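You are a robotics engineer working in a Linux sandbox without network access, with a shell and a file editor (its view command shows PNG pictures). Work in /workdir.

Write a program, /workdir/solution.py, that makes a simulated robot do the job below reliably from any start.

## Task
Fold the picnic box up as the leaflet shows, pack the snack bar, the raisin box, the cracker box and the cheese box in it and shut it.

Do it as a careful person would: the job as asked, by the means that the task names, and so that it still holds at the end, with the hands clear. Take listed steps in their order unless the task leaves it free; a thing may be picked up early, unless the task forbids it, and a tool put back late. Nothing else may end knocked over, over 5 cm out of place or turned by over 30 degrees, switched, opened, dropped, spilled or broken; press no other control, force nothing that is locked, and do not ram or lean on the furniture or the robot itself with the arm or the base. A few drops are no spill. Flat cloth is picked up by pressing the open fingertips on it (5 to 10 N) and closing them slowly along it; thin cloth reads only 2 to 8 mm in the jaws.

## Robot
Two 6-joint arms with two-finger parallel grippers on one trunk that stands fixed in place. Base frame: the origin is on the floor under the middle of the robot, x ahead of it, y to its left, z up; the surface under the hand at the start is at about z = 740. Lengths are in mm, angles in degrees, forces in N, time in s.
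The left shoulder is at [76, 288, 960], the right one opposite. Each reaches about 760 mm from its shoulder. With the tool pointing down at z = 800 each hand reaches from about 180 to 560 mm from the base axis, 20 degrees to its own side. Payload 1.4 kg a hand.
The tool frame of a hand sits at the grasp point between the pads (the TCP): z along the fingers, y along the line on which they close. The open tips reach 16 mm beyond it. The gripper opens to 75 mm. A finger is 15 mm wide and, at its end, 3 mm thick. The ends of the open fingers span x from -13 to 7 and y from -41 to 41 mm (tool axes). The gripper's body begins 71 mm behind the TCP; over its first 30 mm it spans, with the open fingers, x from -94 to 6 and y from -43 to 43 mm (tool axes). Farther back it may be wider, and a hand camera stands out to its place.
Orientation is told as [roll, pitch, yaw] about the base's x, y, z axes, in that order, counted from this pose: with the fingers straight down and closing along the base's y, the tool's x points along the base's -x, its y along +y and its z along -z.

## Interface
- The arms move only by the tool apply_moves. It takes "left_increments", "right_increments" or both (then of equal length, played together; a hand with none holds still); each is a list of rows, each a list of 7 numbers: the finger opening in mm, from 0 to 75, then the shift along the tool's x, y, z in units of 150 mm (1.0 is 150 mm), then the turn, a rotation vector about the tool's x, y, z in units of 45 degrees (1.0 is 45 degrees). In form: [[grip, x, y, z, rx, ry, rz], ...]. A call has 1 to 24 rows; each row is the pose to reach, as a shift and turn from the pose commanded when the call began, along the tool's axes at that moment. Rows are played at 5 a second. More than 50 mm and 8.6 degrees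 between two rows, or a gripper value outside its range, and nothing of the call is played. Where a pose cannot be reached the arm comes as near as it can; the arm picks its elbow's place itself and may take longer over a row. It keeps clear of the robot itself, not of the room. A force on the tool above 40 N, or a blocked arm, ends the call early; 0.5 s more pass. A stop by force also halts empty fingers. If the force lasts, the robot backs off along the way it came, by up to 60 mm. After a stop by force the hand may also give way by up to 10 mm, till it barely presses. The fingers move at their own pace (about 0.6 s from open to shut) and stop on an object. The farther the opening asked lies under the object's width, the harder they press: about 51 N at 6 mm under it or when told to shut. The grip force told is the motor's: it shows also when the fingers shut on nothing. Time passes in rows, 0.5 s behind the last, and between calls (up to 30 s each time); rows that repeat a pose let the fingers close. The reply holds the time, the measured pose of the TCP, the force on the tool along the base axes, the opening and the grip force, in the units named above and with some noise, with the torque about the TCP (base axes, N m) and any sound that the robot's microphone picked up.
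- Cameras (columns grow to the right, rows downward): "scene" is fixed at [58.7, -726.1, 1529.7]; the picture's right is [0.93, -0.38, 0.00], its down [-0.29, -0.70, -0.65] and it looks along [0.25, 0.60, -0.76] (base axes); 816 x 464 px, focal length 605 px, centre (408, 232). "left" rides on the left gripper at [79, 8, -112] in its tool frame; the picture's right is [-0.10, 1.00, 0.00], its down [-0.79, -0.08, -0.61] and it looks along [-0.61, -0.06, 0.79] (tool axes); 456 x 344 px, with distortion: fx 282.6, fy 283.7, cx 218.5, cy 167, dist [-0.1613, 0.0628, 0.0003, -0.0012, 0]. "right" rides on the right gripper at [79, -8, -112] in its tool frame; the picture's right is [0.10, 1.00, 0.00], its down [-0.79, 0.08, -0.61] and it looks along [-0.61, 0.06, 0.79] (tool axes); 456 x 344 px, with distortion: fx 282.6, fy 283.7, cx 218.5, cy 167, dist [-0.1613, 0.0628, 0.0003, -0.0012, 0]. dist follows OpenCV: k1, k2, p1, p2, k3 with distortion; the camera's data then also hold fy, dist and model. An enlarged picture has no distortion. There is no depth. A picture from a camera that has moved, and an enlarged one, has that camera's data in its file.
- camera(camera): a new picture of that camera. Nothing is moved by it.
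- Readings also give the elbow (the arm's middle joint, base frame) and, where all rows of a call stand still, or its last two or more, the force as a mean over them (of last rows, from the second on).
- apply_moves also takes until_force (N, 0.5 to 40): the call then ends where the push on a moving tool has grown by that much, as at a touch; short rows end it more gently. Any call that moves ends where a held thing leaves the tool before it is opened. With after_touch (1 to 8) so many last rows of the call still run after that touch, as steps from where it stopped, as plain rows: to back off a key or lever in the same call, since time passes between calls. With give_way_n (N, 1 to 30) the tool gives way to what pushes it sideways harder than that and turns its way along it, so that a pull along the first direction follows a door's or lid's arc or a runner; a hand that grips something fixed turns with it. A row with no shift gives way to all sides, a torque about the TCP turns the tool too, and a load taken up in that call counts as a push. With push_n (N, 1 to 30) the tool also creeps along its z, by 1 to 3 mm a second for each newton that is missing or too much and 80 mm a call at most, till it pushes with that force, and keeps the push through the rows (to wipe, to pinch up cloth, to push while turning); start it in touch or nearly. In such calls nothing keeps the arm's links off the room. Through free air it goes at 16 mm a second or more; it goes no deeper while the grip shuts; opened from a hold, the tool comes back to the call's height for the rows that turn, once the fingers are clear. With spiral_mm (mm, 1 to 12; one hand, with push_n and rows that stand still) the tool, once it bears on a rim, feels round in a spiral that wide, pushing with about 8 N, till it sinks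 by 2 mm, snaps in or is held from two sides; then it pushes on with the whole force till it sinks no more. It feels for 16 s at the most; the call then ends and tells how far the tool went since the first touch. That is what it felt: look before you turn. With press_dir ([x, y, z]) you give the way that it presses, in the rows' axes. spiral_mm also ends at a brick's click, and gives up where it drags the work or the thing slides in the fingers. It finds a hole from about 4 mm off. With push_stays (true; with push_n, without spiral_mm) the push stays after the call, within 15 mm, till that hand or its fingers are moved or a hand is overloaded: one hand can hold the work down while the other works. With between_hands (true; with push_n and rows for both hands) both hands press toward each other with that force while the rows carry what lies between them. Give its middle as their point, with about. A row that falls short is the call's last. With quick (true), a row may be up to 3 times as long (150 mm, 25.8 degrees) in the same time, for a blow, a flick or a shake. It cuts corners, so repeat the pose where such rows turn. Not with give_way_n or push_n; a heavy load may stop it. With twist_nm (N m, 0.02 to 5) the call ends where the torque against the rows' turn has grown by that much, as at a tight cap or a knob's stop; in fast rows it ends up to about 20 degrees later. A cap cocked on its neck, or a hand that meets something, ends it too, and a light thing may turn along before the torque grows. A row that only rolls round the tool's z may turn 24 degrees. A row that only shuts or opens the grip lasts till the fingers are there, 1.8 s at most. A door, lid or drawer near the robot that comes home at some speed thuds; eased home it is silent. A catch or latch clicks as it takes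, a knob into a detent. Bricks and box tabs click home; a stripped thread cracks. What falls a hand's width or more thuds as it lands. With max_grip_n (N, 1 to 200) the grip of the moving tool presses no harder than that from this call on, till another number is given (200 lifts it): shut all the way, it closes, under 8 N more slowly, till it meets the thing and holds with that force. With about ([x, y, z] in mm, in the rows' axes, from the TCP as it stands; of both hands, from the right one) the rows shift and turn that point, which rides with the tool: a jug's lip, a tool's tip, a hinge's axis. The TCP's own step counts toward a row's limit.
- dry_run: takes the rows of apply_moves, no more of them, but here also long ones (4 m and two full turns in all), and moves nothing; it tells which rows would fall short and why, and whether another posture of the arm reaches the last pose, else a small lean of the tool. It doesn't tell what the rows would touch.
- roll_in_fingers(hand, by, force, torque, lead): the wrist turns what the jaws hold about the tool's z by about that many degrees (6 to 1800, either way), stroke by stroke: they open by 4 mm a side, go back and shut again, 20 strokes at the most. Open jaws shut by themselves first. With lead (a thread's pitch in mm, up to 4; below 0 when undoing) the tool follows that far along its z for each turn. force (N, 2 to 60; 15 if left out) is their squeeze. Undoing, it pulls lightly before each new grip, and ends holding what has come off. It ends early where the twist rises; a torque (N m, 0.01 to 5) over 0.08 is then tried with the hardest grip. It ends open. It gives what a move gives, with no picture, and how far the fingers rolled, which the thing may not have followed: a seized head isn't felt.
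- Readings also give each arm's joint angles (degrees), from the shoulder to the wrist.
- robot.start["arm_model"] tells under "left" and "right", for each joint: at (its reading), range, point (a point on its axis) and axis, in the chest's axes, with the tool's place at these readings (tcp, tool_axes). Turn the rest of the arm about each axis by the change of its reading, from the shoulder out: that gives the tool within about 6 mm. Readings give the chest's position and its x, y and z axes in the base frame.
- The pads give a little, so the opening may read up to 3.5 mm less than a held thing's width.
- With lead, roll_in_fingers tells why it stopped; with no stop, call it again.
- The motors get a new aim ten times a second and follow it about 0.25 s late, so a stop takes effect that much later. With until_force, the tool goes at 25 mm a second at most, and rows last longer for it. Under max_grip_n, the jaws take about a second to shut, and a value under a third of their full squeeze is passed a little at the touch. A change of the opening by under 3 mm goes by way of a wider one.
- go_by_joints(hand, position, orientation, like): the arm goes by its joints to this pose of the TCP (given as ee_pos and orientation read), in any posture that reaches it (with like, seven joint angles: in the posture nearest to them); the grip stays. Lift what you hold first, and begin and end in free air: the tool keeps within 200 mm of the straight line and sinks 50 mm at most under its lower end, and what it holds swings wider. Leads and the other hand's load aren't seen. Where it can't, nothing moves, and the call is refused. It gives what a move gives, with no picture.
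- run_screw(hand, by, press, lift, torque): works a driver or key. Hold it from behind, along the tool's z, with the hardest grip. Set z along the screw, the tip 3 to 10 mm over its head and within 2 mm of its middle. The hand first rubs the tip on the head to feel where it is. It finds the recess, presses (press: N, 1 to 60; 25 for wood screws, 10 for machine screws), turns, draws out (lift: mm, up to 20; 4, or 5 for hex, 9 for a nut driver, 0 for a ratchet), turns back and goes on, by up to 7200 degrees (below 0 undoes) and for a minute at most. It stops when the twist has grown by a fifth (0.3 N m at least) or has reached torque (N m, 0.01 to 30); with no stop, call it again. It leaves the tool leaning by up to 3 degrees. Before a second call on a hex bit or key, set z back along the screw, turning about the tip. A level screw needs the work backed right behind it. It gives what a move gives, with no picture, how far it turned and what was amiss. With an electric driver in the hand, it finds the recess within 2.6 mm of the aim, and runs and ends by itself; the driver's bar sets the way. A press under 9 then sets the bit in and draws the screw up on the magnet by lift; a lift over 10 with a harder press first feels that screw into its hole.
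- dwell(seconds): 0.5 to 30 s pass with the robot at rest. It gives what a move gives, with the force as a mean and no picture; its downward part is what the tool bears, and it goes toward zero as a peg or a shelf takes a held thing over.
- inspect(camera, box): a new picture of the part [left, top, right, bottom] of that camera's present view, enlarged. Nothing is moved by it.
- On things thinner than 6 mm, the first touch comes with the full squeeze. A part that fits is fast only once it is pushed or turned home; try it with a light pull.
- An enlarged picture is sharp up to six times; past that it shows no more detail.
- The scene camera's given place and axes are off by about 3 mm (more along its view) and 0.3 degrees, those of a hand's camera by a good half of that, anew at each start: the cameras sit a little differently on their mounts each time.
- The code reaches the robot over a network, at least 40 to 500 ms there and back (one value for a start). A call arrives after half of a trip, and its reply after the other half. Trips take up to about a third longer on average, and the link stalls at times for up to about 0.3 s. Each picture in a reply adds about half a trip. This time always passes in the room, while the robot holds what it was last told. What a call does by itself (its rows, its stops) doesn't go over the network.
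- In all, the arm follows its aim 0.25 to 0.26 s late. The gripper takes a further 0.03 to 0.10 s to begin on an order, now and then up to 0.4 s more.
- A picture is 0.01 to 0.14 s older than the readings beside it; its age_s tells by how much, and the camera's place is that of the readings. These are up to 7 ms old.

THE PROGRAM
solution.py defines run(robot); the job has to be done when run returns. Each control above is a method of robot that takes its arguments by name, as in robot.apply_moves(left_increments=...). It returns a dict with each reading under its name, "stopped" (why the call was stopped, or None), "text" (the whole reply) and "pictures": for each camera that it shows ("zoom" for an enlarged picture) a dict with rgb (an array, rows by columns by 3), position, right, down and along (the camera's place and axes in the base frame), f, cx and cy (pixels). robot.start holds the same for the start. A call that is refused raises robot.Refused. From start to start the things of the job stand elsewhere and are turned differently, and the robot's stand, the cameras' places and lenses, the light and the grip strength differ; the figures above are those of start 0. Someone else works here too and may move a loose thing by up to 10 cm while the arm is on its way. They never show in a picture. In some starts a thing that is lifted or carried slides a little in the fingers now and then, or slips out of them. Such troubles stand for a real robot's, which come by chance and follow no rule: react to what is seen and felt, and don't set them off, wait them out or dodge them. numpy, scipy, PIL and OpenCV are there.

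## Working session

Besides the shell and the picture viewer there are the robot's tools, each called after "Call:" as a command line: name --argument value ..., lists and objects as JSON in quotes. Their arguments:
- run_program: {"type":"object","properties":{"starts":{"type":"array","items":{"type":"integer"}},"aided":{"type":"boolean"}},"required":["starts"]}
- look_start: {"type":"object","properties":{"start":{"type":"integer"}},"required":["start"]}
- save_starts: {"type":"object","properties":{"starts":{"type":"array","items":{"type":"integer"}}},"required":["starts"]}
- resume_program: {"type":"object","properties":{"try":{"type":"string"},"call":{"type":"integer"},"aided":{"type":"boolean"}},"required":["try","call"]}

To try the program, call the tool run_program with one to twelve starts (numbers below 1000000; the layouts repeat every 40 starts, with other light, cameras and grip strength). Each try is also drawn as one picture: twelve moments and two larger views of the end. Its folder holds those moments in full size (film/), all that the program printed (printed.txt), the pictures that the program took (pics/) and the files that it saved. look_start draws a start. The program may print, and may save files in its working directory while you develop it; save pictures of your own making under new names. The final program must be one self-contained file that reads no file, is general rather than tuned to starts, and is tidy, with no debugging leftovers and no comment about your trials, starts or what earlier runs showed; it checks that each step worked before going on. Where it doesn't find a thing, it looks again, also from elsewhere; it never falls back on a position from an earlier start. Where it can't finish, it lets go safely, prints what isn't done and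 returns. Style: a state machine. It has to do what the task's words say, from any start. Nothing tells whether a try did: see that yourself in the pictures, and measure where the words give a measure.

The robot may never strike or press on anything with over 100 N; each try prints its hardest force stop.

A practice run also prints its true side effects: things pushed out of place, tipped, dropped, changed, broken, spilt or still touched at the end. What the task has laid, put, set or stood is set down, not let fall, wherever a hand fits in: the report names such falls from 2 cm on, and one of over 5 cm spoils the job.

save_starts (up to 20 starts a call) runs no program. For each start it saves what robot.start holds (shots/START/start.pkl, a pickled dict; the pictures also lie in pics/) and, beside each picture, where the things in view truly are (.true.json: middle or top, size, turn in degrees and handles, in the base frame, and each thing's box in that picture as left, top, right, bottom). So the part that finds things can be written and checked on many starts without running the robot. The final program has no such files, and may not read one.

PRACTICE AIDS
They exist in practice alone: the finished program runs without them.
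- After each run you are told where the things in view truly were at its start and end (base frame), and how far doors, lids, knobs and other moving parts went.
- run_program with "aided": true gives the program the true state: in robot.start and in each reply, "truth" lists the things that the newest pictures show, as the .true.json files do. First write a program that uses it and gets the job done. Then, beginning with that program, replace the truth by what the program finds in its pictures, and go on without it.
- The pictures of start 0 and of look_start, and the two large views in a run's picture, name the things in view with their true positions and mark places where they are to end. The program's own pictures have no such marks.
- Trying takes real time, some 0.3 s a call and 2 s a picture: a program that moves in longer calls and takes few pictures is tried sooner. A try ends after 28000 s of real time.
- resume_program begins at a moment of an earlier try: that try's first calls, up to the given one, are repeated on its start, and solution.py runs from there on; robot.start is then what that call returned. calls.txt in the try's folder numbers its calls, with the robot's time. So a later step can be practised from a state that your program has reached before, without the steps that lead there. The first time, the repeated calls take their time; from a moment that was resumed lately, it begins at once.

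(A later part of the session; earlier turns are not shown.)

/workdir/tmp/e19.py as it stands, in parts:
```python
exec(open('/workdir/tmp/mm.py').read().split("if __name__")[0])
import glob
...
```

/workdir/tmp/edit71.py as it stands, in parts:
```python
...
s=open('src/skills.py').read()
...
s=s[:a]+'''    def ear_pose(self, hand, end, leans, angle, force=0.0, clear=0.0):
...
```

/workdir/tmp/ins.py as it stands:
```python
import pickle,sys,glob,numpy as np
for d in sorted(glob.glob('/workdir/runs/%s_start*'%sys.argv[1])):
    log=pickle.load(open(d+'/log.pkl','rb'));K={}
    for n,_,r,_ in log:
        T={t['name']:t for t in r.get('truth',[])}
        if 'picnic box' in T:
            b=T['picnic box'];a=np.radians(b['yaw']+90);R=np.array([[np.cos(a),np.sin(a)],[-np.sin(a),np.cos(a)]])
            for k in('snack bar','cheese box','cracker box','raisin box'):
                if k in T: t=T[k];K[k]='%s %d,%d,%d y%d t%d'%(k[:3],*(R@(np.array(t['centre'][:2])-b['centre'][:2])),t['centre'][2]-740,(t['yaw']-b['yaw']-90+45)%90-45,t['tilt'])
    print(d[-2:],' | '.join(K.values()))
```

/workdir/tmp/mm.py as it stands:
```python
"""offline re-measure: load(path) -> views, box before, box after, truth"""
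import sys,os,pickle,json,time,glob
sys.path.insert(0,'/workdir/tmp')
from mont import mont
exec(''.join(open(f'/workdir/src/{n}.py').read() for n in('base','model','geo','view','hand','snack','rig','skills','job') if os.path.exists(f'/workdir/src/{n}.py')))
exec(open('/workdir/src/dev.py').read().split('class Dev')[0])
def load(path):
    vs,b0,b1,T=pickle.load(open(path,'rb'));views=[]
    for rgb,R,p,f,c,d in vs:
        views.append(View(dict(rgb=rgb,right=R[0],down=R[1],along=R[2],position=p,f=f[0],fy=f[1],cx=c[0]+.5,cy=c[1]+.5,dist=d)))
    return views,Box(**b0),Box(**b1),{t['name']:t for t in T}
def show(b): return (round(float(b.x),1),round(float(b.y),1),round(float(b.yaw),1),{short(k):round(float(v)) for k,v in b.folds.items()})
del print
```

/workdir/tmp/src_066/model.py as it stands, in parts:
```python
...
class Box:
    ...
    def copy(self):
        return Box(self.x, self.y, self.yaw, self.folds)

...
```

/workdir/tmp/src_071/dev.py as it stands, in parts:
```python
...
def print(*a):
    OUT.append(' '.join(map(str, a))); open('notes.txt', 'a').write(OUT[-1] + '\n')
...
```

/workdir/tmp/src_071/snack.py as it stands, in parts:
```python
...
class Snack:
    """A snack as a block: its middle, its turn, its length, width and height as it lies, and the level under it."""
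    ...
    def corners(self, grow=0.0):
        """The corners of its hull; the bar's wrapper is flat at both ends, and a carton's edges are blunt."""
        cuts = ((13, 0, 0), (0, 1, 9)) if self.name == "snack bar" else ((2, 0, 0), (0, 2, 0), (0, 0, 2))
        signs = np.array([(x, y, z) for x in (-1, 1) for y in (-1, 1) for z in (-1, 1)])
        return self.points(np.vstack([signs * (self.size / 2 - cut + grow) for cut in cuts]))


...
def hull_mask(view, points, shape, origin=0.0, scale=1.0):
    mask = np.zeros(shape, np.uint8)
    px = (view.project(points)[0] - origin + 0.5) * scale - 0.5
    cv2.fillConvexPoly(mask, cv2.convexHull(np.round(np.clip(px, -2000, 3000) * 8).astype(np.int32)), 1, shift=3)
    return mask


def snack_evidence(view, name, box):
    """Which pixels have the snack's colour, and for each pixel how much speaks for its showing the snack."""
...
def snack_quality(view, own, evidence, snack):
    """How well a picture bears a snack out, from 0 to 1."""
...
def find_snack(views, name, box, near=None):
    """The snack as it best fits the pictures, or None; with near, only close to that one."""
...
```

```bash
cd /workdir; cat tmp/tr.py; python3 tmp/tr.py runs/071_start67 353 359 lid tuck front| cut -c1-200;  python3 tmp/tr.py runs/071_start76 385 390 lid tuck front | cut -c1-200; for f in runs/07[01]_start*/notes.txt; do echo -n "${f:5:3}_${f:14:2} "; grep -A2 -m1 "lowering" $f | grep measure | sed 's/.*est/est/; s/ [RL][A-Z]*[0-9]*//g' | tr '\n' ' '; grep -m1 felt $f | sed 's/.*felt//; s/ [RL][A-Z][A-Z]*[0-9]*//g'; done | cut -c1-200
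```

```text
"""tr.py rundir c0 c1: truth folds per call"""
import sys,pickle,numpy as np
L=pickle.load(open(sys.argv[1]+'/log.pkl','rb'))
for n,name,r,qs in L:
    if int(sys.argv[2])<=n<=int(sys.argv[3]) and 'truth' in r and 'left_ee_pos' in r:
        T={t['name']:t for t in r['truth']};b=T.get('picnic box')
        print(n,name[:5],b and (b['centre'][:2],b['yaw']+90),{k[11:]:t['now'] for k,t in T.items() if 'now' in t and (len(sys.argv)<5 or any(w in k for w in sys.argv[4:]))},'L',np.round(r['left_ee_pos']),r['left_wrist_force'],'R',np.round(r['right_ee_pos']),r['right_wrist_force'])
354 apply ([404.0, 2.0], 1.0) {'lid': 35.7, 'left lid wing': 90.1, 'right lid wing': 89.8} L [502.  20. 790.] [3.7, -1.9, 0.6] R [ 321. -194.  895.] [1.7, 0.9, 0.3]
355 apply ([404.0, 2.0], 1.0) {'front wall': 87.2, 'lid': 35.7, 'tuck flap': 50.7, 'left lid wing': 90.1, 'left front ear': 89.6} L [504.  18. 790.] [4.6, -1.2, -1.5] R [298.   7. 812.] [-1.0, 0.3, 2.
356 apply ([401.0, -4.0], 8.0) {'front wall': 87.7, 'lid': 34.6, 'left front ear': 89.6, 'left lid wing': 90.0, 'tuck flap': 50.6} L [484.  21. 792.] [-5.3, 3.3, 0.1] R [312.   1. 806.] [-3.4, -0.9, -
357 apply ([403.0, -5.0], 7.0) {'tuck flap': 50.6, 'lid': 34.4, 'left lid wing': 90.0, 'right lid wing': 89.7} L [476.  19. 795.] [-4.1, 2.8, -0.7] R [379.   3. 955.] [-4.5, -3.7, -1.8]
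358 apply ([403.0, -5.0], 7.0) {'tuck flap': 50.6, 'lid': 34.4, 'left lid wing': 90.0, 'right lid wing': 89.7} L [476.  19. 795.] [-3.1, 2.2, 1.0] R [378.   2. 957.] [-3.4, -2.7, -2.3]
359 apply ([403.0, -5.0], 7.0) {'tuck flap': 50.7, 'lid': 35.4, 'left lid wing': 90.0, 'right lid wing': 89.7} L [476.  19. 794.] [1.2, -0.3, -1.1] R [375.   0. 936.] [2.6, 1.7, 1.3]
386 apply ([400.0, -1.0], -3.0) {'lid': 33.1, 'right lid wing': 90.1, 'left lid wing': 90.8} L [497.   4. 787.] [-0.7, -0.2, 0.3] R [ 313. -200.  894.] [1.8, -0.5, 0.6]
387 apply ([400.0, -1.0], -3.0) {'front wall': 87.5, 'lid': 33.1, 'tuck flap': 51.3, 'left lid wing': 90.8, 'left front ear': 89.6} L [501.   2. 790.] [2.6, -1.1, -0.1] R [295.   4. 807.] [-1.1, -1.3,
388 apply ([388.0, -3.0], 5.0) {'front wall': 91.2, 'lid': 32.1, 'left front ear': 89.6, 'left lid wing': 90.7, 'tuck flap': 51.2} L [486.   5. 791.] [-2.2, 2.2, 0.2] R [303.  -1. 803.] [-4.7, -3.3, -
389 apply ([389.0, -6.0], 5.0) {'tuck flap': 51.1, 'lid': 31.6, 'left lid wing': 90.7, 'right lid wing': 90.0} L [468.   6. 793.] [-5.0, 2.6, 0.2] R [365.  -6. 958.] [-5.0, -3.1, -2.3]
390 apply ([389.0, -6.0], 5.0) {'tuck flap': 53.5, 'lid': 33.1, 'left lid wing': 90.7, 'right lid wing': 90.0} L [468.   6. 792.] [3.2, -0.7, 0.1] R [364.  -5. 937.] [0.0, -0.6, 1.7]
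070_60 est 401.4 3.0 4.2 {'li': 41, 'tu': 45} mis 0.004 | 400 3 4 tu52  tip [-69, 4, 57] d [4, -2, 3] a 1 F [-1, 0, 2] H -1 | 402 2 4 ba91 fr87 li33 tu52
070_62 070_63 070_65 est 395.7 3.1 -2.1 {'li': 42, 'tu': 51} mis 0.002 | 400 4 -2  tip [-70, 4, 54] d [4, -1, 1] a 1 F [-2, 0, 0] H 0 | 400 3 -1 ba91 fr87 li34
070_66 070_67 070_68 est 399.8 1.3 3.8 {'li': 37, 'tu': 48} mis 0.001 | 398 1 4  tip [-70, 5, 56] d [3, 0, 3] a 0 F [-2, -2, 1] H 0 | 399 1 4 ba91 fr87 li34 tu49
070_69 est 412.6 -16.5 -6.3 {'li': 43, 'tu': 47} mis 0.002 | 415 -15 -6 tu52  tip [-69, 5, 54] d [4, 0, 1] a 0 F [-3, -1, 0] H 1 | 419 -15 -6 ba91 fr87 li33 tu52
070_70 est 409.8 3.8 1.9 {'li': 38, 'tu': 49} mis 0.001 | 410 4 2  tip [-68, 5, 59] d [5, 0, 5] a 1 F [0, 2, -1] H 0 | 412 4 2 ba91 fr88 li34 tu51
070_71 est 387.0 9.2 4.9 {'li': 41, 'tu': 48} mis 0.003 | 386 9 5  tip [-71, 4, 55] d [2, -1, 1] a 1 F [-3, -3, 1] H 0 | 387 9 6 ba91 fr87 li35 tu50
070_72 est 411.5 -0.3 4.2 {'li': 43, 'tu': 42} mis 0.003 | 415 -2 5  tip [-69, 4, 57] d [5, -1, 4] a 0 F [-3, -1, -1] H 0 | 418 -3 5 ba91 fr87 li33 tu52
070_73 est 399.7 1.9 0.3 {'li': 41, 'tu': 46} mis 0.002 | 405 3 0  tip [-69, 5, 56] d [4, 0, 3] a 1 F [-2, 0, 3] H 0 | 406 2 1 ba91 fr87 li32 tu52
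071_62 est 402.2 4.6 3.6 {'li': 43, 'tu': 43} mis 0.002 | 405 5 4  tip [-70, 3, 55] d [3, -2, 2] a 0 F [-2, -1, 0] H 0 | 407 5 4 ba91 fr88 li34 tu52
071_63 est 408.9 6.3 -4.2 {'li': 44, 'tu': 45} mis 0.004 | 413 9 -4  tip [-68, 5, 54] d [5, 0, 1] a 0 F [-3, -1, 0] H -1 | 416 5 -1 ba91 fr87 li34 tu51
071_66 est 435.7 9.6 1.5 {'li': 45, 'tu': 60} mis 0.006 | 437 12 2  tip [-68, 4, 53] d [5, -1, -1] a 0 F [-1, 0, -2] H 0 | 440 9 4 ba91 fr85 li32 tu52
071_67 est 405.7 -0.3 0.9 {'li': 45, 'tu': 45} mis 0.001 | 404 2 1 tu51  tip [-73, 0, 48] d [0, -5, -6] a 2 F [-3, 0, -2] H 0 | 401 -4 8 ba91 fr88 li35 tu51
071_72 est 406.8 5.8 5.3 {'li': 43, 'tu': 47} mis 0.003 | 410 3 6  tip [-70, 5, 56] d [4, 0, 3] a 0 F [-4, -3, 1] H 0 | 413 3 6 ba91 fr87 li34 tu52
071_73 est 403.0 8.8 1.5 {'li': 44, 'tu': 51} mis 0.002 | 407 10 1  tip [-70, 4, 54] d [3, -1, 1] a 0 F [-3, -3, 1] H 0 | 410 9 2 ba91 fr85 li32 tu52
071_74 est 400.5 2.6 2.3 {'li': 41, 'tu': 45} mis 0.002 | 407 3 3  tip [-70, 4, 56] d [3, -2, 2] a 0 F [-3, -4, 0] H -1 | 408 2 3 ba91 fr88 li33 tu51
071_75 est 412.1 2.6 5.4 {'li': 43, 'tu': 43} mis 0.001 | 411 3 6  tip [-69, 7, 56] d [4, 2, 3] a 1 F [-4, -3, 0] H 0 | 415 3 5 ba91 fr85 li34 tu50
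071_76 est 398.0 -3.3 -2.9 {'li': 44, 'tu': 61} mis 0.005 | 400 -1 -3 tu51  tip [-78, 1, 48] d [-5, -4, -6] a 2 F [-4, -3, 0] H 0 | 388 -3 5 tilt 1 ba91 fr91 li32 tu51
071_77 est 403.6 11.0 2.4 {'li': 44, 'tu': 61} mis 0.006 | 407 13 3  tip [-67, 5, 54] d [6, -1, 0] a 1 F [-4, -2, 1] H -1 | 409 12 3 ba91 fr87 li34 tu51
071_78 est 403.2 9.6 3.8 {'li': 43, 'tu': 43} mis 0.002 | 401 13 4  tip [-70, 3, 55] d [3, -2, 2] a 1 F [-3, -1, 0] H 0 | 403 12 4 ba91 fr87 li33 tu50
071_79 est 415.7 7.2 4.4 {'li': 42, 'tu': 44} mis 0.005 | 412 11 5  tip [-71, 3, 54] d [3, -2, 1] a 0 F [-2, -1, -1] H 0 | 415 11 5 ba91 fr87 li33 tu51
```

```bash
cd /workdir; F='s/ \(RT\|LT\|RO\|LO\|LI\|RI\|RFE\|LFE\|LBE\|RBE\)-\?[0-9]*//g'; echo --- 66; sed -n '/== pack/,/== right_wing/p' runs/071_start66/notes.txt | sed "$F" | cut -c1-170 | grep -v "^==" | head -40; echo --- 76; grep -B3 -A6 "Trying to move\|Trying to pack" runs/071_start76/notes.txt | sed "$F" | cut -c1-170; echo --- 75; grep -B7 -A3 "Trying" runs/071_start75/notes.txt | cut -c1-170; python3 tmp/ins.py 071
```

```text
--- 66
251 pack snack bar 7.9 (180, 20, np.float64(0.0)) tip [-44, 175, 136] d [0, 1, -1] a 0 F [2, -1, 0] H 0 | 403 0 0
254 close snac 540 460 (2 -3 0) | 403 0 0 fr88 ba90
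257 picked snack bar (180, 20, np.float64(0.0)) 33.1 tip [139, 464, 30] d [-1, 1, -1] a 0 F [0, 0, -1] H 0 | 403 0 0 fr88 ba90
258 measure 119 est 400.1 -3.8 0.6 {} mis 0.003 | 403 0 0 fr88 ba90
261 placed 33.1 tip [-25, -8, 8] d [2, -2, 1] a 0 F [-3, 3, 5] H 0 | 402 1 1 fr87 ba90
263 pack cracker box 11.8 (180, 40, np.float64(7.8)) tip [-25, -6, 115] d [2, -1, -2] a 0 F [0, 0, 0] H 0 | 398 1 1 fr85 ba90
266 close crac 364 -452 (1 -4 2) | 398 1 1 fr85 ba90
266 trouble tip [-51, -449, 91] d [-1, -2, 2] a 0 F [3, -3, 0] H 0 | 398 1 1 fr85 ba90
Trying to pack the snacks: the cracker box is not where it was.
275 measure 508 est 398.4 -0.9 1.1 {'li': 0} mis 0.011 | 398 1 1
275 pack cracker box 6.5 (160, 40, np.float64(7.8)) tip [-85, -199, 134] d [-1, -1, -1] a 0 F [1, 0, 0] H 0 | 398 1 1
278 close crac 349 -447 (-14 1 -12) | 398 1 1 fr85 ba90
281 picked cracker box (160, 40, np.float64(7.8)) 21.8 tip [-60, -448, 52] d [-3, -2, 1] a 0 F [0, 0, -3] H 0 | 398 1 1 fr85 ba90
282 measure 132 est 398.0 0.3 1.2 {} mis 0.0 | 398 1 1 fr85 ba90
285 placed 21.4 tip [37, 5, 40] d [12, 5, 13] a 3 F [-6, -4, 14] H 0 | 423 9 1 ba90 fr85
287 pack cheese box 16.2 (180, 40, np.float64(6.8999999999999995)) tip [27, 0, 138] d [2, 0, -1] a 0 F [3, 4, 0] H 0 | 423 9 1 fr85 ba90
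290 close chee 500 -460 (-5 -4 -1) | 423 9 1 fr85 ba90
293 picked cheese box (180, 40, np.float64(6.8999999999999995)) 19.5 tip [94, -462, 46] d [0, 1, 0] a 0 F [0, 0, -3] H -1 | 423 9 1 fr85 ba90
294 measure 61 est 373.6 7.3 -0.3 {} mis 0.428 | 423 9 1 fr85 ba90
294 trouble tip [94, -462, 46] d [0, 1, 0] a 0 F [0, 0, -3] H -1 | 423 9 1 fr85 ba90
Trying to pack the snacks: the box is not as it should be.
297 placed 19.5 tip [96, -462, 20] d [2, 1, 1] a 0 F [0, 0, 3] H 0 | 423 9 1 fr85 ba90
308 measure 521 est 423.0 6.3 1.1 {'li': -1} mis 0.017 | 423 9 1
308 pack cheese box 10.6 (180, 40, np.float64(6.8999999999999995)) tip [-108, -199, 135] d [3, 1, 0] a 0 F [0, 0, 0] H 0 | 423 9 1
311 close chee 500 -459 (-6 -3 1) | 423 9 1 fr85 ba90
314 picked cheese box (180, 40, np.float64(6.8999999999999995)) 19.5 tip [71, -466, 43] d [1, 1, -3] a 0 F [1, 0, -2] H 0 | 423 9 1 fr85 ba90
315 measure 128 est 422.5 7.8 1.2 {} mis 0.008 | 423 9 1 fr85 ba90
317 placed 19.5 tip [33, -49, 28] d [7, 3, 6] a 1 F [-1, 0, 6] H 1 | 423 9 1 ba90 fr85
319 pack raisin box 16.9 (180, 40, np.float64(6.3)) tip [27, -53, 132] d [1, -1, -1] a 0 F [0, 0, -1] H 0 | 423 9 1 ba90 fr85
322 close rais 409 458 (1 2 -1) | 423 9 1 fr85 ba90
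325 picked raisin box (180, 40, np.float64(6.3)) 18.7 tip [-5, 453, 49] d [-1, -1, -3] a 0 F [1, 0, -2] H 0 | 423 9 1 fr85 ba90
326 measure 121 est 419.7 3.3 1.4 {} mis 0.012 | 423 9 1 fr85 ba90
328 placed 18.7 tip [27, 52, 28] d [1, 0, 0] a 0 F [0, -1, 3] H 0 | 423 9 1 ba90 fr85
333 measure 339 est 422.6 6.7 0.9 {'ba': 84, 'li': 15} mis 0.065 | 423 9 1
--- 76
60 park snack bar 11.2 (180, 35, np.float64(0.0)) [385.0, 460.0, 45.0] tip [-2, -496, 79] d [0, 2, -1] a 0 F [0, 1, -1] H 0 | 418 38 -3 
62 close snac 605 352 (-18 -16 -1) | 418 38 -3 
62 trouble tip [171, 301, 101] d [-3, -1, 1] a 0 F [0, 0, 0] H -1 | 418 38 -3 
Trying to move the snacks out of the way: the snack bar is not where it was.
== recover 62 t 91.5
71 measure 556 est 417.9 35.5 -2.9 {} mis 0.0 | 418 38 -3 
== clear_table 71 t 106.7
71 park snack bar 14.4 (180, 35, np.float64(0.0)) [385.0, 460.0, 45.0] tip [-52, 173, 137] d [0, -1, 0] a 0 F [3, -1, 0] H 0 | 418 38 -3 
73 close snac 620 361 (-3 -7 -1) | 418 38 -3 
76 picked snack bar (180, 35, np.float64(0.0)) 33.1 tip [187, 344, 31] d [-2, 0, -2] a 0 F [1, 0, -1] H 0 | 418 38 -3 
--
311 measure 135 est 401.1 -10.6 -1.0 {} mis 0.013 | 402 -6 -1 fr88 ba88
   ! 313 stopped in row 7 (left hand): the held thing left the tool; the commanded pose is now the 
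313 trouble tip [69, 41, 62] d [0, 0, 0] a 0 F [1, 0, -1] H 0 | 403 -6 -2 ba85 fr88
Trying to pack the snacks: a move was cut short, stopped in row 7 (left hand): the held thing left the tool; the commanded pose is now the measured one.
== recover 313 t 645.0
322 measure 503 est 402.8 -7.8 -1.4 {'li': -7} mis 0.023 | 403 -6 -2
== pack 322 t 658.3
328 scan 1 rais NONE | 403 -6 -2
332 scan 2 rais 422 25 (-0 -18 -62) | 403 -6 -2
335 measure 302 est 402.9 -7.7 -1.8 {'ba': 84, 'li': 1} mis 0.021 | 403 -6 -2
--- 75
== clear_table 69 t 125.4
72 measure 300 est 448.5 -14.0 3.5 {} mis 0.0 | 447 -13 3 
== back_wall 72 t 132.0
74 pull left [-139.2, -32.8, 0.0] 10.6 1.0 13.4 tip [-1, 140, 2] d [-1, 0, 0] a 0 F [3, -1, 13] H 11 | 447 -13 3 
74 pull right [-67.8, -19.2, 0.0] 8.4 1.0 11.5 tip [-1, 140, 2] d [-1, 0, 0] a 0 F [3, -1, 13] H 11 | 447 -13 3 
   ! 76 stopped in row 14 (left hand): the force on the tool passed its limit at 40 N (the reading
76 trouble tip [-111, 113, 4] d [0, 0, 0] a 0 F [-1, 1, 4] H 6 | 365 -39 12 
Trying to fold up the back wall: a move was cut short, stopped in row 14 (left hand): the force on the tool passed its limit at 40 N (the readings are from after the stop
== recover 76 t 146.6
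85 measure 518 est 366.8 -40.4 11.9 {'ba': 0, 'LBE': 0, 'RBE': 0} mis 0.0 | 365 -39 12 
== back_wall 85 t 161.0
62 sna -28,0,13 y0 t0 | che 17,-4,28 y-1 t0 | cra 20,-53,31 y0 t0 | rai 19,52,31 y0 t0
63 sna -31,-5,13 y1 t0 | che 29,1,28 y-1 t0 | cra 26,-51,31 y0 t0 | rai 25,50,31 y0 t0
66 sna -27,-3,13 y0 t0 | che 32,-50,28 y0 t0 | cra 29,-2,31 y0 t0 | rai 19,50,31 y-1 t0
67 sna -23,1,13 y-1 t0 | che 26,-6,28 y-1 t0 | cra 29,-57,31 y-1 t0 | rai 30,53,31 y0 t0
72 sna -28,-1,13 y1 t0 | che 17,-3,28 y0 t0 | cra 22,-54,31 y-1 t0 | rai 17,52,31 y0 t0
73 sna -28,-2,13 y1 t0 | che 25,0,28 y0 t0 | cra 28,-51,31 y1 t0 | rai 15,52,31 y0 t0
74 sna -27,-5,13 y1 t0 | che 17,-6,28 y-2 t0 | cra 21,-55,31 y-1 t0 | rai 23,53,31 y-1 t0
75 sna -31,-4,13 y2 t0 | che 21,-51,28 y0 t0 | cra 36,-1,31 y-1 t0 | rai 35,51,31 y0 t0
76 sna -27,-2,13 y0 t0 | che 20,-57,28 y-1 t0 | cra 26,-2,31 y0 t0 | rai 21,51,31 y6 t0
77 sna -31,-2,13 y1 t0 | che 41,-51,28 y0 t0 | cra 36,0,31 y1 t0 | rai 16,53,31 y1 t0
78 sna -31,-4,13 y0 t0 | che 28,-52,28 y0 t0 | cra 25,0,31 y-1 t0 | rai 18,52,31 y-1 t0
79 sna -28,-3,13 y1 t0 | che 21,-55,28 y-1 t0 | cra 21,-3,31 y0 t0 | rai 25,52,31 y-1 t0
```

```bash
cd /workdir; sed -n '/== left_side/,/== pack/p' runs/071_start77/notes.txt | cut -c1-150 | tail -16; for f in runs/07[01]_start*/notes.txt; do echo -n "${f:5:3}_${f:14:2} "; grep -o "^ *! [0-9]* click.*" $f | sed 's/ *! //; s/click/c/g' | tr '\n' ';'; echo; done
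```

```text
236 follow [399.8, 1.7, 1.5] tip [-28, 115, 108] d [-2, 0, -1] a 0 F [-1, 0, 0] H 12 | 404 4 2 LI3 RFE90 LT3 fr88 RI86 RT94 RO90 LFE89 LO86
237 upright tip [-29, 113, 109] d [-1, 1, 0] a 0 F [2, 2, 0] H 16 | 404 4 2 LI3 RFE90 LT3 fr88 RI86 RT94 RO90 LFE89 LO87
   ! 238 stopped in row 21 (left hand): the held thing left the tool; the commanded pose is now the
   ! 240 stopped in row 2 (left hand): the held thing left the tool; the commanded pose is now the 
   ! 241 stopped in row 1 (left hand): the held thing left the tool; the commanded pose is now the 
   ! 244 stopped in row 1 (left hand): the held thing left the tool; the commanded pose is now the 
247 held tip [-26, 105, 41] d [2, 8, -8] a 2 F [2, -3, 3] H 18 | 405 5 2 LFE89 LT84 LO88 LI63 RFE90 fr88 LBE89 RI86 RT94 RO90
248 tab 89.0 98.1 61.2 [78.9  4.5] open 31.4 0.8 [-1, 1, 3]
249 squeezed 104.8 tip [-29, 105, 15] d [-1, -1, -3] a 0 F [2, -2, 0] H 18 | 406 5 2 LFE90 LO90 LI112 RFE90 LT68 fr87 LBE90 RI86 RT94 RO90
249 tab 90.1 68.5 111.6 [101.9   3.3] open 8.4 56.1 [2, -2, 0]
   ! 250 click, click
250 tab 90.3 79.7 100.7 [101.9   2. ] open 9.5 9.0 [1, -1, -2]
253 tab 90.4 86.1 93.2 [100.5   1.2] open 4.9 0.1 [-1, 0, 30]
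254 follow [398.3, 3.7, 1.7] tip [-16, 102, 93] d [-1, 2, -4] a 1 F [1, 0, -1] H 17 | 406 6 2 LT86 RFE90 fr87 LFE90 LI93 RI86 RT94 LO90 RO90 LBE90
260 measure 263 est 401.8 5.8 1.2 {'ba': 87, 'LO': 85} mis 0.011 | 404 7 2 LT86 RT94 LFE90 RFE90 LO90 LI93 RO90 RI86
== pack 260 t 547.0
070_60 197 c, c;230 c, c;
070_62 207 c, c;
070_63 
070_65 192 c, c;223 c, c;
070_66 
070_67 
070_68 196 c, c;227 c, c;
070_69 195 c, c;228 c, c;
070_70 221 c, c;252 c, c;
070_71 199 c, c;234 c, c;
070_72 218 c, c;252 c, c;
070_73 270 c, c;301 c, c;
071_62 214 c, c;245 c, c;
071_63 199 c, c;230 c, c;
071_66 208 c, c;241 c, c;
071_67 215 c, c;246 c, c;
071_72 208 c, c;240 c, c;
071_73 213 c, c;244 c, c;
071_74 206 c, c;237 c, c;
071_75 221 c, c;252 c, c;
071_76 226 c, c;257 c, c;
071_77 210 c, c;250 c, c;
071_78 207 c, c;238 c, c;
071_79 207 c, c;239 c, c;
```

```bash
cd /workdir; sed -n 70,149p src/snack.py; python3 - <<'EOF'
import pickle,numpy as np
L=pickle.load(open('runs/071_start76/log.pkl','rb'))
for n,name,r,q in L:
    if 307<=n<=316 and 'left_ee_pos' in r:
        T={t['name']:t for t in r.get('truth',[])};s=T.get('raisin box')
        print(n,name,r['time_s'],np.round(r['left_ee_pos']),np.round(r['left_orientation']),r['left_opening'],r['left_wrist_force'],s and (s['centre'],s['yaw'],s['tilt']),r.get('heard'))
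EOF
sed -n '/^307/,/^311/p' runs/071_start76/notes.txt | cut -c1-150
```

```text
    evidence = np.where(kinds["bright"], 0.5, UNKNOWN).astype(np.float32)
    evidence[view.card > 0] = 0.3
    evidence[(view.card > 0) & covered] = -0.6
    evidence[kinds["table"] | kinds["raisin box"] | kinds["cheese box"] | kinds["cracker box"]] = -1
    evidence[own] = 1
    return own, evidence


def match_snack(views, evidence, snack, sizes, yaws, reach, step):
    """Of these sizes and turns, and the places within reach, the snack that covers most evidence."""
    steps = np.arange(-reach, reach + 0.1, step)
    shifts = np.array([(x, y, 0) for x in steps for y in steps])
    centre, crops, found = snack.points(np.zeros((1, 3))), [], []
    for view, image in zip(views, evidence):
        middle = view.project(centre)[0][0]
        scale = np.linalg.norm(centre - view.p) / view.f[0] / max(step / 2, 0.6)
        moved = (view.project(centre + shifts)[0] - middle) * scale
        half, margin = int(0.8 * np.linalg.norm(snack.size) / max(step / 2, 0.6)), min(int(np.abs(moved).max()) + 2, 80)
        origin = middle - (half + margin) / scale
        warp = np.c_[np.eye(2) * scale, -origin * scale]
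        crops.append((cv2.warpAffine(image, warp, (2 * (half + margin) + 1,) * 2), middle - half / scale, scale, moved + margin, half))
    for size in sizes:
        for yaw in yaws:
            trial, score = Snack(snack.name, snack.x, snack.y, yaw, size, snack.level), 0
            for view, (crop, origin, scale, moved, half) in zip(views, crops):
                mask = hull_mask(view, trial.corners(), (2 * half + 1,) * 2, origin + 0.5 - 0.5 / scale, scale)
                score = score + sample(cv2.matchTemplate(crop, mask.astype(np.float32), cv2.TM_CCORR), moved[None])[0]
            found.append((score.max(), trial.put(*(centre[0] + shifts[score.argmax()])[:2], yaw, snack.level)))
    return max(found, key=lambda pair: pair[0])[1]


def snack_quality(view, own, evidence, snack):
    """How well a picture bears a snack out, from 0 to 1."""
    inside, near, around = (hull_mask(view, snack.corners(grow), own.shape) > 0 for grow in (-1.5, 4, 12))
    ring = around & ~near
    if view.project(snack.corners(-3))[1].mean() < 0.5 or inside.sum() < 30 or own[inside].mean() < (0.4 if snack.name == "snack bar" else 0.04):
        return 0.0
    return min(1 - 2 * (evidence[inside] < 0).mean() - (evidence[inside] == UNKNOWN).mean() * 0.6, 0.3 + (evidence[ring] < 0).mean() - 3 * own[ring].mean())


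def fit_snack(views, seen, snack, sizes, turn, reach):
    """The snack of one of these sizes that best fits the pictures, within this turn and reach, and how well it does."""
    shown = [i for i, view in enumerate(views) if view.project(snack.points(np.zeros((1, 3))))[1][0]]
    if not shown:
        return 0.0, snack
    showing, evidence, fits = [views[i] for i in shown], [seen[i][1] for i in shown], []
    for size in sizes:
        fit = match_snack(showing, evidence, snack, [size], snack.yaw + np.arange(-turn, turn + 1, 12.0), reach, 4)
        for fine in ((12, 6, 2), (5, 3, 1)):
            fit = match_snack(showing, evidence, fit, [size], fit.yaw + np.linspace(-fine[0], fine[0], 9), *fine[1:])
        fits.append((sum(image[hull_mask(view, fit.corners(), image.shape) > 0].sum() for view, image in zip(showing, evidence)), fit))
    snack = fits[-1][1] if fits[-1][0] > 1.12 * fits[0][0] else fits[0][1]
    return max(snack_quality(views[i], *seen[i], snack) for i in shown), snack


def find_snack(views, name, box, near=None):
    """The snack as it best fits the pictures, or None; with near, only close to that one."""
    seen, places, found = [snack_evidence(view, name, box) for view in views], [], []
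    if near:
        quality, snack = fit_snack(views, seen, near, [near.size], 12, 12)
        if quality > 0.7:
            return snack
        found.append((quality, snack))
    for view, (own, _) in zip(views, seen):
        stats, centres = cv2.connectedComponentsWithStats(cv2.morphologyEx(own.astype(np.uint8), cv2.MORPH_CLOSE, np.ones((7, 7), np.uint8)))[2:]
        for area, place in zip(stats[1:, 4], view.on_level(centres, TABLE + 0.65 * SNACKS[name][2])[1:]):
            area = area * (np.linalg.norm(place - view.p) / view.f[0]) ** 2
            if (place - view.p) @ view.R[2] > 0 and 120 < place[0] < 860 and abs(place[1]) < 680 and (1500 if name == "snack bar" else 150) < area < 12000:
                places.append((area, *place[:2]))
    if near:
        places = [place for place in places if np.hypot(place[1] - near.x, place[2] - near.y) < 150]
    length, width, height = SNACKS[name]
    sizes = [(length, width, height)] + [(height, length, width)] * (name != "snack bar")
    while places and len(found) < 7:
        snack = Snack(name, *max(places)[1:], 0)
        places = [place for place in places if np.hypot(place[1] - snack.x, place[2] - snack.y) > 35]
        quality, snack = fit_snack(views, seen, snack, sizes, 84, 36)
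        found.append((quality - 0.1 * bool(near), snack))
    quality, snack = max(found, key=lambda pair: pair[0], default=(0, None))
    return snack if quality > (0.3 if near else 0.55) else None
308 apply_moves 634.4 [496. 461. 770.] [  4. -38.  10.] 50.8 [-1.2, -0.5, 2.9] ([504.0, 463.0, 768.0], -166.0, 0) None
309 apply_moves 637.6 [497. 461. 769.] [  4. -38.  11.] 18.6 [0.7, -0.6, -0.2] ([504.0, 467.0, 768.0], -165.0, 1) None
310 apply_moves 638.6 [496. 461. 794.] [  4. -37.  11.] 18.6 [0.9, 0.5, -2.7] ([503.0, 466.0, 793.0], -165.0, 1) None
312 apply_moves 642.7 [422.  52. 855.] [  6. -39.  -6.] 18.6 [-2.5, 4.5, -0.7] ([426.0, 48.0, 851.0], 179.0, 0) None
313 apply_moves 645.0 [461.  39. 807.] [  2. -50.  -1.] 0.0 [1.1, -0.2, -1.8] ([424.0, 41.0, 772.0], -174.0, 5) None
314 apply_moves 646.1 [459.  40. 805.] [  3. -49.  -2.] 0.0 [0.3, -1.1, -1.2] ([423.0, 43.0, 771.0], -174.0, 0) None
315 apply_moves 648.1 [423.  39. 858.] [  3. -49.  -2.] 0.0 [0.0, 0.1, -2.1] ([423.0, 43.0, 771.0], -174.0, 0) None
316 apply_moves 649.1 [424.  39. 858.] [  3. -49.  -2.] 0.0 [0.3, 0.1, -1.1] ([423.0, 43.0, 771.0], -174.0, 0) None
307 close rais 505 463 (1 0 0) | 402 -6 -1 RT94 RO90 RFE90 RI86 RBE90 fr88 ba88
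310 picked raisin box (180, 40, np.float64(6.3)) 18.6 tip [96, 472, 48] d [-1, 1, -3] a 0 F [0, 0, -2] H 0 | 402 -6 -1 RT94 RO90 RFE90 RI86 RBE90 fr88
311 measure 135 est 401.1 -10.6 -1.0 {} mis 0.013 | 402 -6 -1 RT94 RO90 RFE90 RI86 RBE90 fr88 ba88
```

```bash
cd /workdir; for f in runs/0{69,70,71}_start*/notes.txt; do echo -n "${f:5:3}_${f:14:2} "; sed -n '/== pack/,/== right_wing/p' $f | grep placed | sed 's/.*placed \([0-9.]*\) tip \(\[[^]]*\]\) d \(\[[^]]*\]\) a \([0-9]*\) F \[[^,]*, [^,]*, \([^]]*\)\].*/\1\3F\5/; s/ //g' | tr '\n' ' '; echo; done | grep F; ls runs/071_start76/film runs/071_start76/pics | head -30
```

```text
069_44 33.5[0,0,1]F3 21.4[-1,0,0]F0 19.5[0,0,-1]F1 18.7[3,0,6]F11 
069_46 33.4[0,0,2]F4 19.7[7,3,9]F11 21.4[8,3,9]F9 18.6[-1,1,1]F2 
069_47 33.3[0,0,2]F0 21.4[1,0,1]F5 19.5[6,2,6]F10 18.5[0,1,1]F2 
069_48 33.3[0,-1,2]F1 19.5[-1,1,2]F5 21.3[0,0,1]F4 18.7[1,0,1]F0 
069_51 33.2[0,0,3]F0 21.5[2,2,2]F2 19.6[4,2,2]F5 18.6[0,2,2]F3 
069_52 33.3[1,0,2]F0 19.6[-1,-2,3]F7 21.4[-2,0,6]F9 18.5[0,1,3]F11 
069_56 33.2[0,-1,3]F4 21.5[0,0,3]F6 19.6[4,3,6]F7 18.6[3,-1,3]F5 
069_58 33.3[1,1,1]F1 19.6[0,2,3]F2 21.3[1,2,4]F4 18.8[0,-1,0]F5 
070_60 33.4[0,-1,1]F2 21.4[-1,-1,1]F5 19.7[1,0,2]F4 18.7[1,2,1]F1 18.7[1,1,0]F3 
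070_65 33.3[0,-1,3]F4 19.5[1,0,2]F7 21.4[2,1,3]F5 18.6[1,-1,2]F4 
070_68 33.4[0,-1,2]F3 21.6[-1,1,1]F2 19.7[-1,1,1]F1 18.7[1,0,0]F1 
070_69 33.2[0,-1,3]F1 21.5[2,4,1]F5 19.5[0,0,1]F1 18.5[1,-3,2]F2 
070_70 33.2[0,-2,2]F1 19.5[-1,0,1]F0 21.4[0,0,1]F3 18.6[2,-2,2]F4 
070_71 33.5[0,-2,3]F4 19.6[0,0,3]F9 21.4[-1,-1,1]F8 18.5[-1,-1,0]F3 
070_72 33.3[-1,2,1]F6 19.6[0,0,1]F0 21.5[0,0,0]F0 18.5[2,0,2]F3 
070_73 33.3[-1,-1,2]F3 19.6[2,3,4]F6 21.5[1,2,1]F2 18.5[0,0,2]F4 
071_62 33.1[-1,0,1]F4 19.5[-1,-1,1]F6 21.4[0,0,1]F4 18.7[-1,0,1]F4 
071_63 33.4[-2,-1,2]F4 19.6[4,2,2]F3 21.4[3,1,2]F5 18.6[3,-1,2]F5 
071_66 33.1[2,-2,1]F5 21.4[12,5,13]F14 19.5[2,1,1]F3 19.5[7,3,6]F6 18.7[1,0,0]F3 
071_67 33.4[-2,0,1]F0 19.6[5,0,4]F9 21.4[1,-1,2]F7 18.6[-1,1,1]F3 
071_72 33.3[-1,-1,0]F0 19.6[1,0,3]F3 21.5[0,-1,3]F5 18.5[-1,1,0]F1 
071_73 33.3[0,0,1]F3 19.6[0,2,3]F6 21.5[0,0,2]F6 18.5[-1,-1,0]F0 18.5[-1,0,0]F5 
071_74 33.2[0,0,3]F5 19.8[0,0,1]F2 21.5[-1,0,0]F1 18.5[-1,1,1]F4 
071_75 33.3[0,-2,3]F6 21.3[3,1,2]F5 19.6[0,3,2]F1 18.5[2,-1,3]F8 
071_76 33.4[2,-2,1]F4 21.4[4,2,0]F4 19.6[0,0,0]F-1 
071_77 33.4[-1,-2,3]F0 21.5[3,1,3]F8 19.8[8,3,7]F12 18.6[0,-1,1]F2 
071_78 33.4[0,-1,2]F3 21.7[1,1,3]F8 19.8[1,1,3]F7 18.6[0,0,1]F4 
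071_79 33.4[-1,0,3]F4 21.4[0,1,1]F0 19.6[-1,-1,-1]F3 18.6[-1,0,1]F4 
runs/071_start76/film:
00_0s.png
01_44s.png
02_81s.png
03_128s.png
04_192s.png
05_305s.png
06_419s.png
07_618s.png
08_672s.png
09_838s.png
10_904s.png
11_1032s.png

runs/071_start76/pics:
000_left.json
000_left.png
000_right.json
000_right.png
000_scene.json
000_scene.png
002_scene.json
002_scene.png
003_scene.json
003_scene.png
006_left.json
006_left.png
007_right.json
007_right.png
011_left.json
```

```bash
cd /workdir; cat > tmp/e20.py <<'EOF'
exec(open('/workdir/tmp/mm.py').read().split("if __name__")[0])
ims=[]
for f,name,near in (('071_start66/s266','cracker box',(355,-460,-15)),('071_start66/s278','cracker box',(364,-452,None)),('071_start76/s062','snack bar',None)):
    views,b,_,T=load('runs/'+f+'.pkl');t=T[name];v=views[0];print(t['centre'],t['yaw'])
    tr=Snack(name,*t['centre'][:2],t['yaw'])
    n=Snack(name,near[0],near[1],near[2] if near[2] else t['yaw']+2) if near else tr
    s=find_snack(views,name,b,n);own,ev=snack_evidence(v,name,b)
    print(s.x-tr.x,s.y-tr.y,s.yaw-tr.yaw,snack_quality(v,own,ev,s),snack_quality(v,own,ev,tr))
    im=v.rgb[:,:,::-1].copy()
    for x,c in ((tr,(0,255,0)),(s,(0,0,255))):
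        cv2.drawContours(im,cv2.findContours(hull_mask(v,x.corners(),im.shape[:2]),0,1)[0],-1,c,1)
    ims.append(np.vstack([im,np.repeat(((ev+1)*127).astype(np.uint8)[:,:,None],3,2)]))
cv2.imwrite('tmp/v.png',np.hstack(ims))
EOF
python3 tmp/e20.py; grep -n "cracker\|crac" runs/071_start66/notes.txt | head -5 | cut -c1-160; grep -n "scan" runs/071_start76/notes.txt | head -3 | cut -c1-200
```

```text
[363.0, -448.0, 768.0] 165.0
-14.0 -1.0 -177.0 0.6741433021806854 0.4308981408745745
[363.0, -448.0, 768.0] 165.0
-15.0 1.0 -12.5 0.5987852015461071 0.281829298116899
[623.0, 368.0, 750.0] 67.0
-17.0 -13.0 0.0 0.9724451578384162 0.23852459016393446
4:33 scan 1 snac 515 353 (2 1 -0) chee 531 -164 (-4 -4 -18) crac 262 -282 (-4 -3 -12) rais 408 456 (0 -0 -5) | 326 108 -2 
5:33 park cracker box 15.7 (180, -15, np.float64(0.0)) [385.0, -460.0, -15.0] tip [99, 363, 296] d [-1, 0, -1] a 0 F [2, 0, 2] H -4 | 326 108 -2 
6:35 close crac 264 -280 (-2 -1 -0) | 326 108 -2 
7:38 picked cracker box (180, -15, np.float64(0.0)) 21.4 tip [-49, -388, 48] d [0, 1, 0] a 0 F [0, 1, -2] H 0 | 326 108 -2 
116:263 pack cracker box 11.8 (180, 40, np.float64(7.8)) tip [-25, -6, 115] d [2, -1, -2] a 0 F [0, 0, 0] H 0 | 398 1 1 fr85 LT93 RT93 ba90 LI86 LFE90 RFE90 LO9
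4:33 scan 1 snac 621 365 (-2 -3 0) chee 387 -332 (-2 -4 -11) crac 506 -351 (-1 -3 4) rais 388 376 (-2 -2 -2) | 418 38 -3 
151:328 scan 1 rais NONE | 403 -6 -2 RT93 LT94 RO90
152:332 scan 2 rais 422 25 (-0 -18 -62) | 403 -6 -2 RT93 LT94 RBE90 LBE90 LO90 RO90 LI86
```

View /workdir/tmp/v.png

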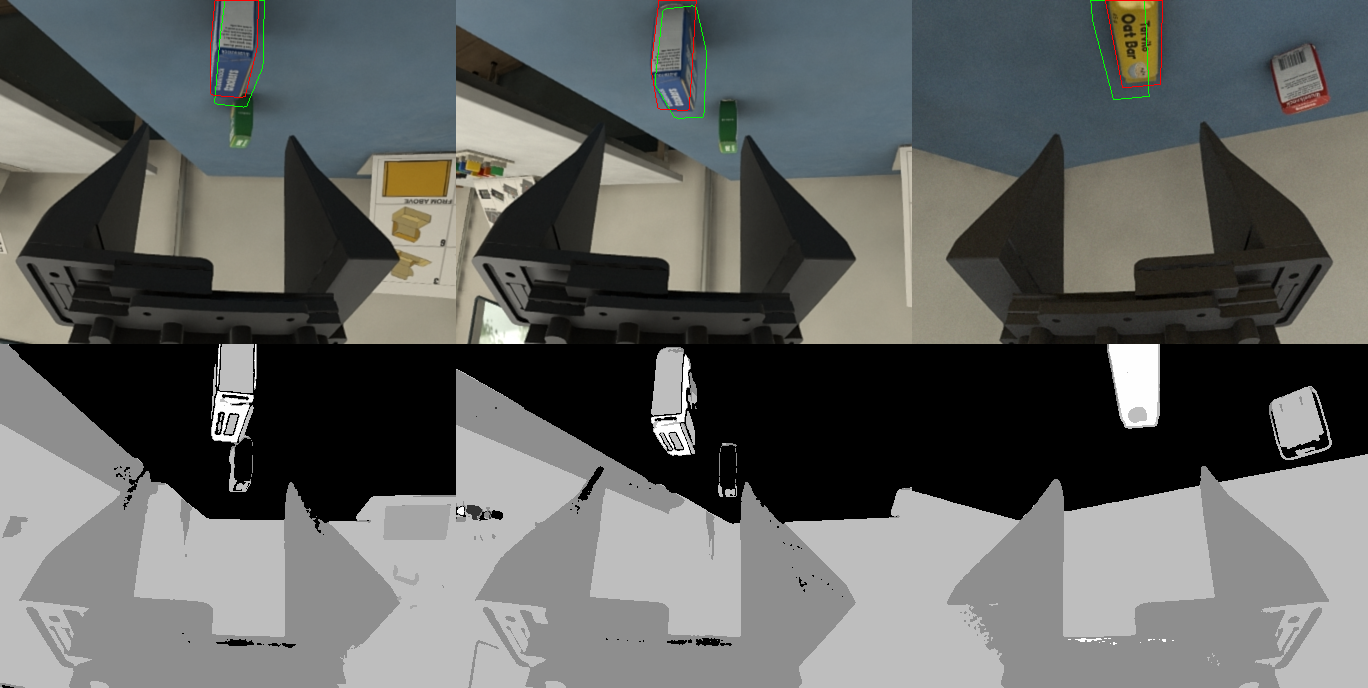

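```bash
cd /workdir; python3 - <<'EOF'
import pickle,numpy as np,json
for d,c0,c1,h in (('071_start76',60,63,'left'),('071_start76',71,74,'left'),('071_start66',263,267,'right'),('071_start66',275,280,'right')):
    L=pickle.load(open('runs/%s/log.pkl'%d,'rb'));print(d)
    for n,name,r,q in L:
        if c0<=n<=c1:
            print('  ',n,name,r.get('time_s'),r.get(h+'_ee_pos'),r.get(h+'_orientation'),r.get(h+'_joint angles'), [k for k in r if 'age' in k])
print(open('runs/071_start76/pics/062_left.json').read()[:600])
EOF
```

```text
071_start76
   60 apply_moves 87.6 [498.2, 460.4, 832.0] [2.4, -17.3, 11.4] [-19.4, 42.2, 0.0, 80.3, 40.0, 90.0, -7.7] []
   61 apply_moves 91.5 [598.7, 320.4, 854.4] [6.1, -35.3, 60.7] [4.4, 66.7, 0.0, 31.7, 71.4, 124.4, 63.9] []
   62 camera None None None None []
   63 apply_moves 92.8 [598.8, 319.9, 853.8] [6.2, -35.2, 60.6] [4.4, 66.7, 0.0, 32.0, 71.2, 124.4, 63.8] []
071_start76
   71 camera None None None None []
   72 apply_moves 114.3 [583.1, 307.4, 853.9] [5.9, -35.4, 59.8] [6.0, 58.6, 0.0, 47.6, 63.8, 124.6, 64.4] []
   73 camera None None None None []
   74 apply_moves 117.5 [617.7, 362.1, 760.6] [6.0, -35.6, 60.2] [-0.1, 75.2, 0.0, 36.5, 54.6, 123.6, 57.8] []
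071_start66
   263 apply_moves 515.9 [368.8, -261.9, 891.4] [4.1, -29.5, 79.7] [-1.2, 12.1, 0.0, 111.8, 55.6, 60.2, -81.9] []
   264 apply_moves 518.5 [368.8, -261.7, 891.4] [4.1, -29.5, 79.8] [-1.2, 12.1, 0.0, 111.8, 55.6, 60.2, -81.9] []
   265 apply_moves 522.2 [347.1, -452.9, 848.5] [-2.4, -41.4, -11.0] [-31.7, -1.8, 0.0, 146.4, -4.8, 78.8, -15.7] []
   266 camera None None None None []
   267 apply_moves 523.4 [347.0, -452.8, 848.3] [-2.4, -41.4, -10.9] [-31.7, -1.7, 0.0, 146.4, -4.8, 78.7, -15.7] []
071_start66
   275 camera None None None None []
   276 apply_moves 540.2 [317.5, -201.7, 892.6] [-6.9, -16.3, 84.1] [22.1, -4.0, 0.0, 128.2, 41.8, 79.1, -59.7] []
   277 apply_moves 544.1 [331.8, -431.9, 847.4] [-1.7, -41.4, -29.4] [-23.5, -7.3, 0.0, 151.9, -5.7, 95.7, 4.5] []
   278 camera None None None None []
   279 apply_moves 546.5 [340.7, -442.3, 782.6] [-1.5, -41.2, -43.7] [-20.8, 13.1, 0.0, 152.6, -24.1, 106.2, 17.8] []
   280 apply_moves 549.7 [341.1, -442.3, 782.2] [-1.4, -41.2, -43.5] [-20.8, 13.2, 0.0, 152.7, -24.4, 106.0, 17.5] []Traceback (most recent call last):
  File "<stdin>", line 7, in <module>
FileNotFoundError: [Errno 2] No such file or directory: 'runs/071_start76/pics/062_left.json'
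```

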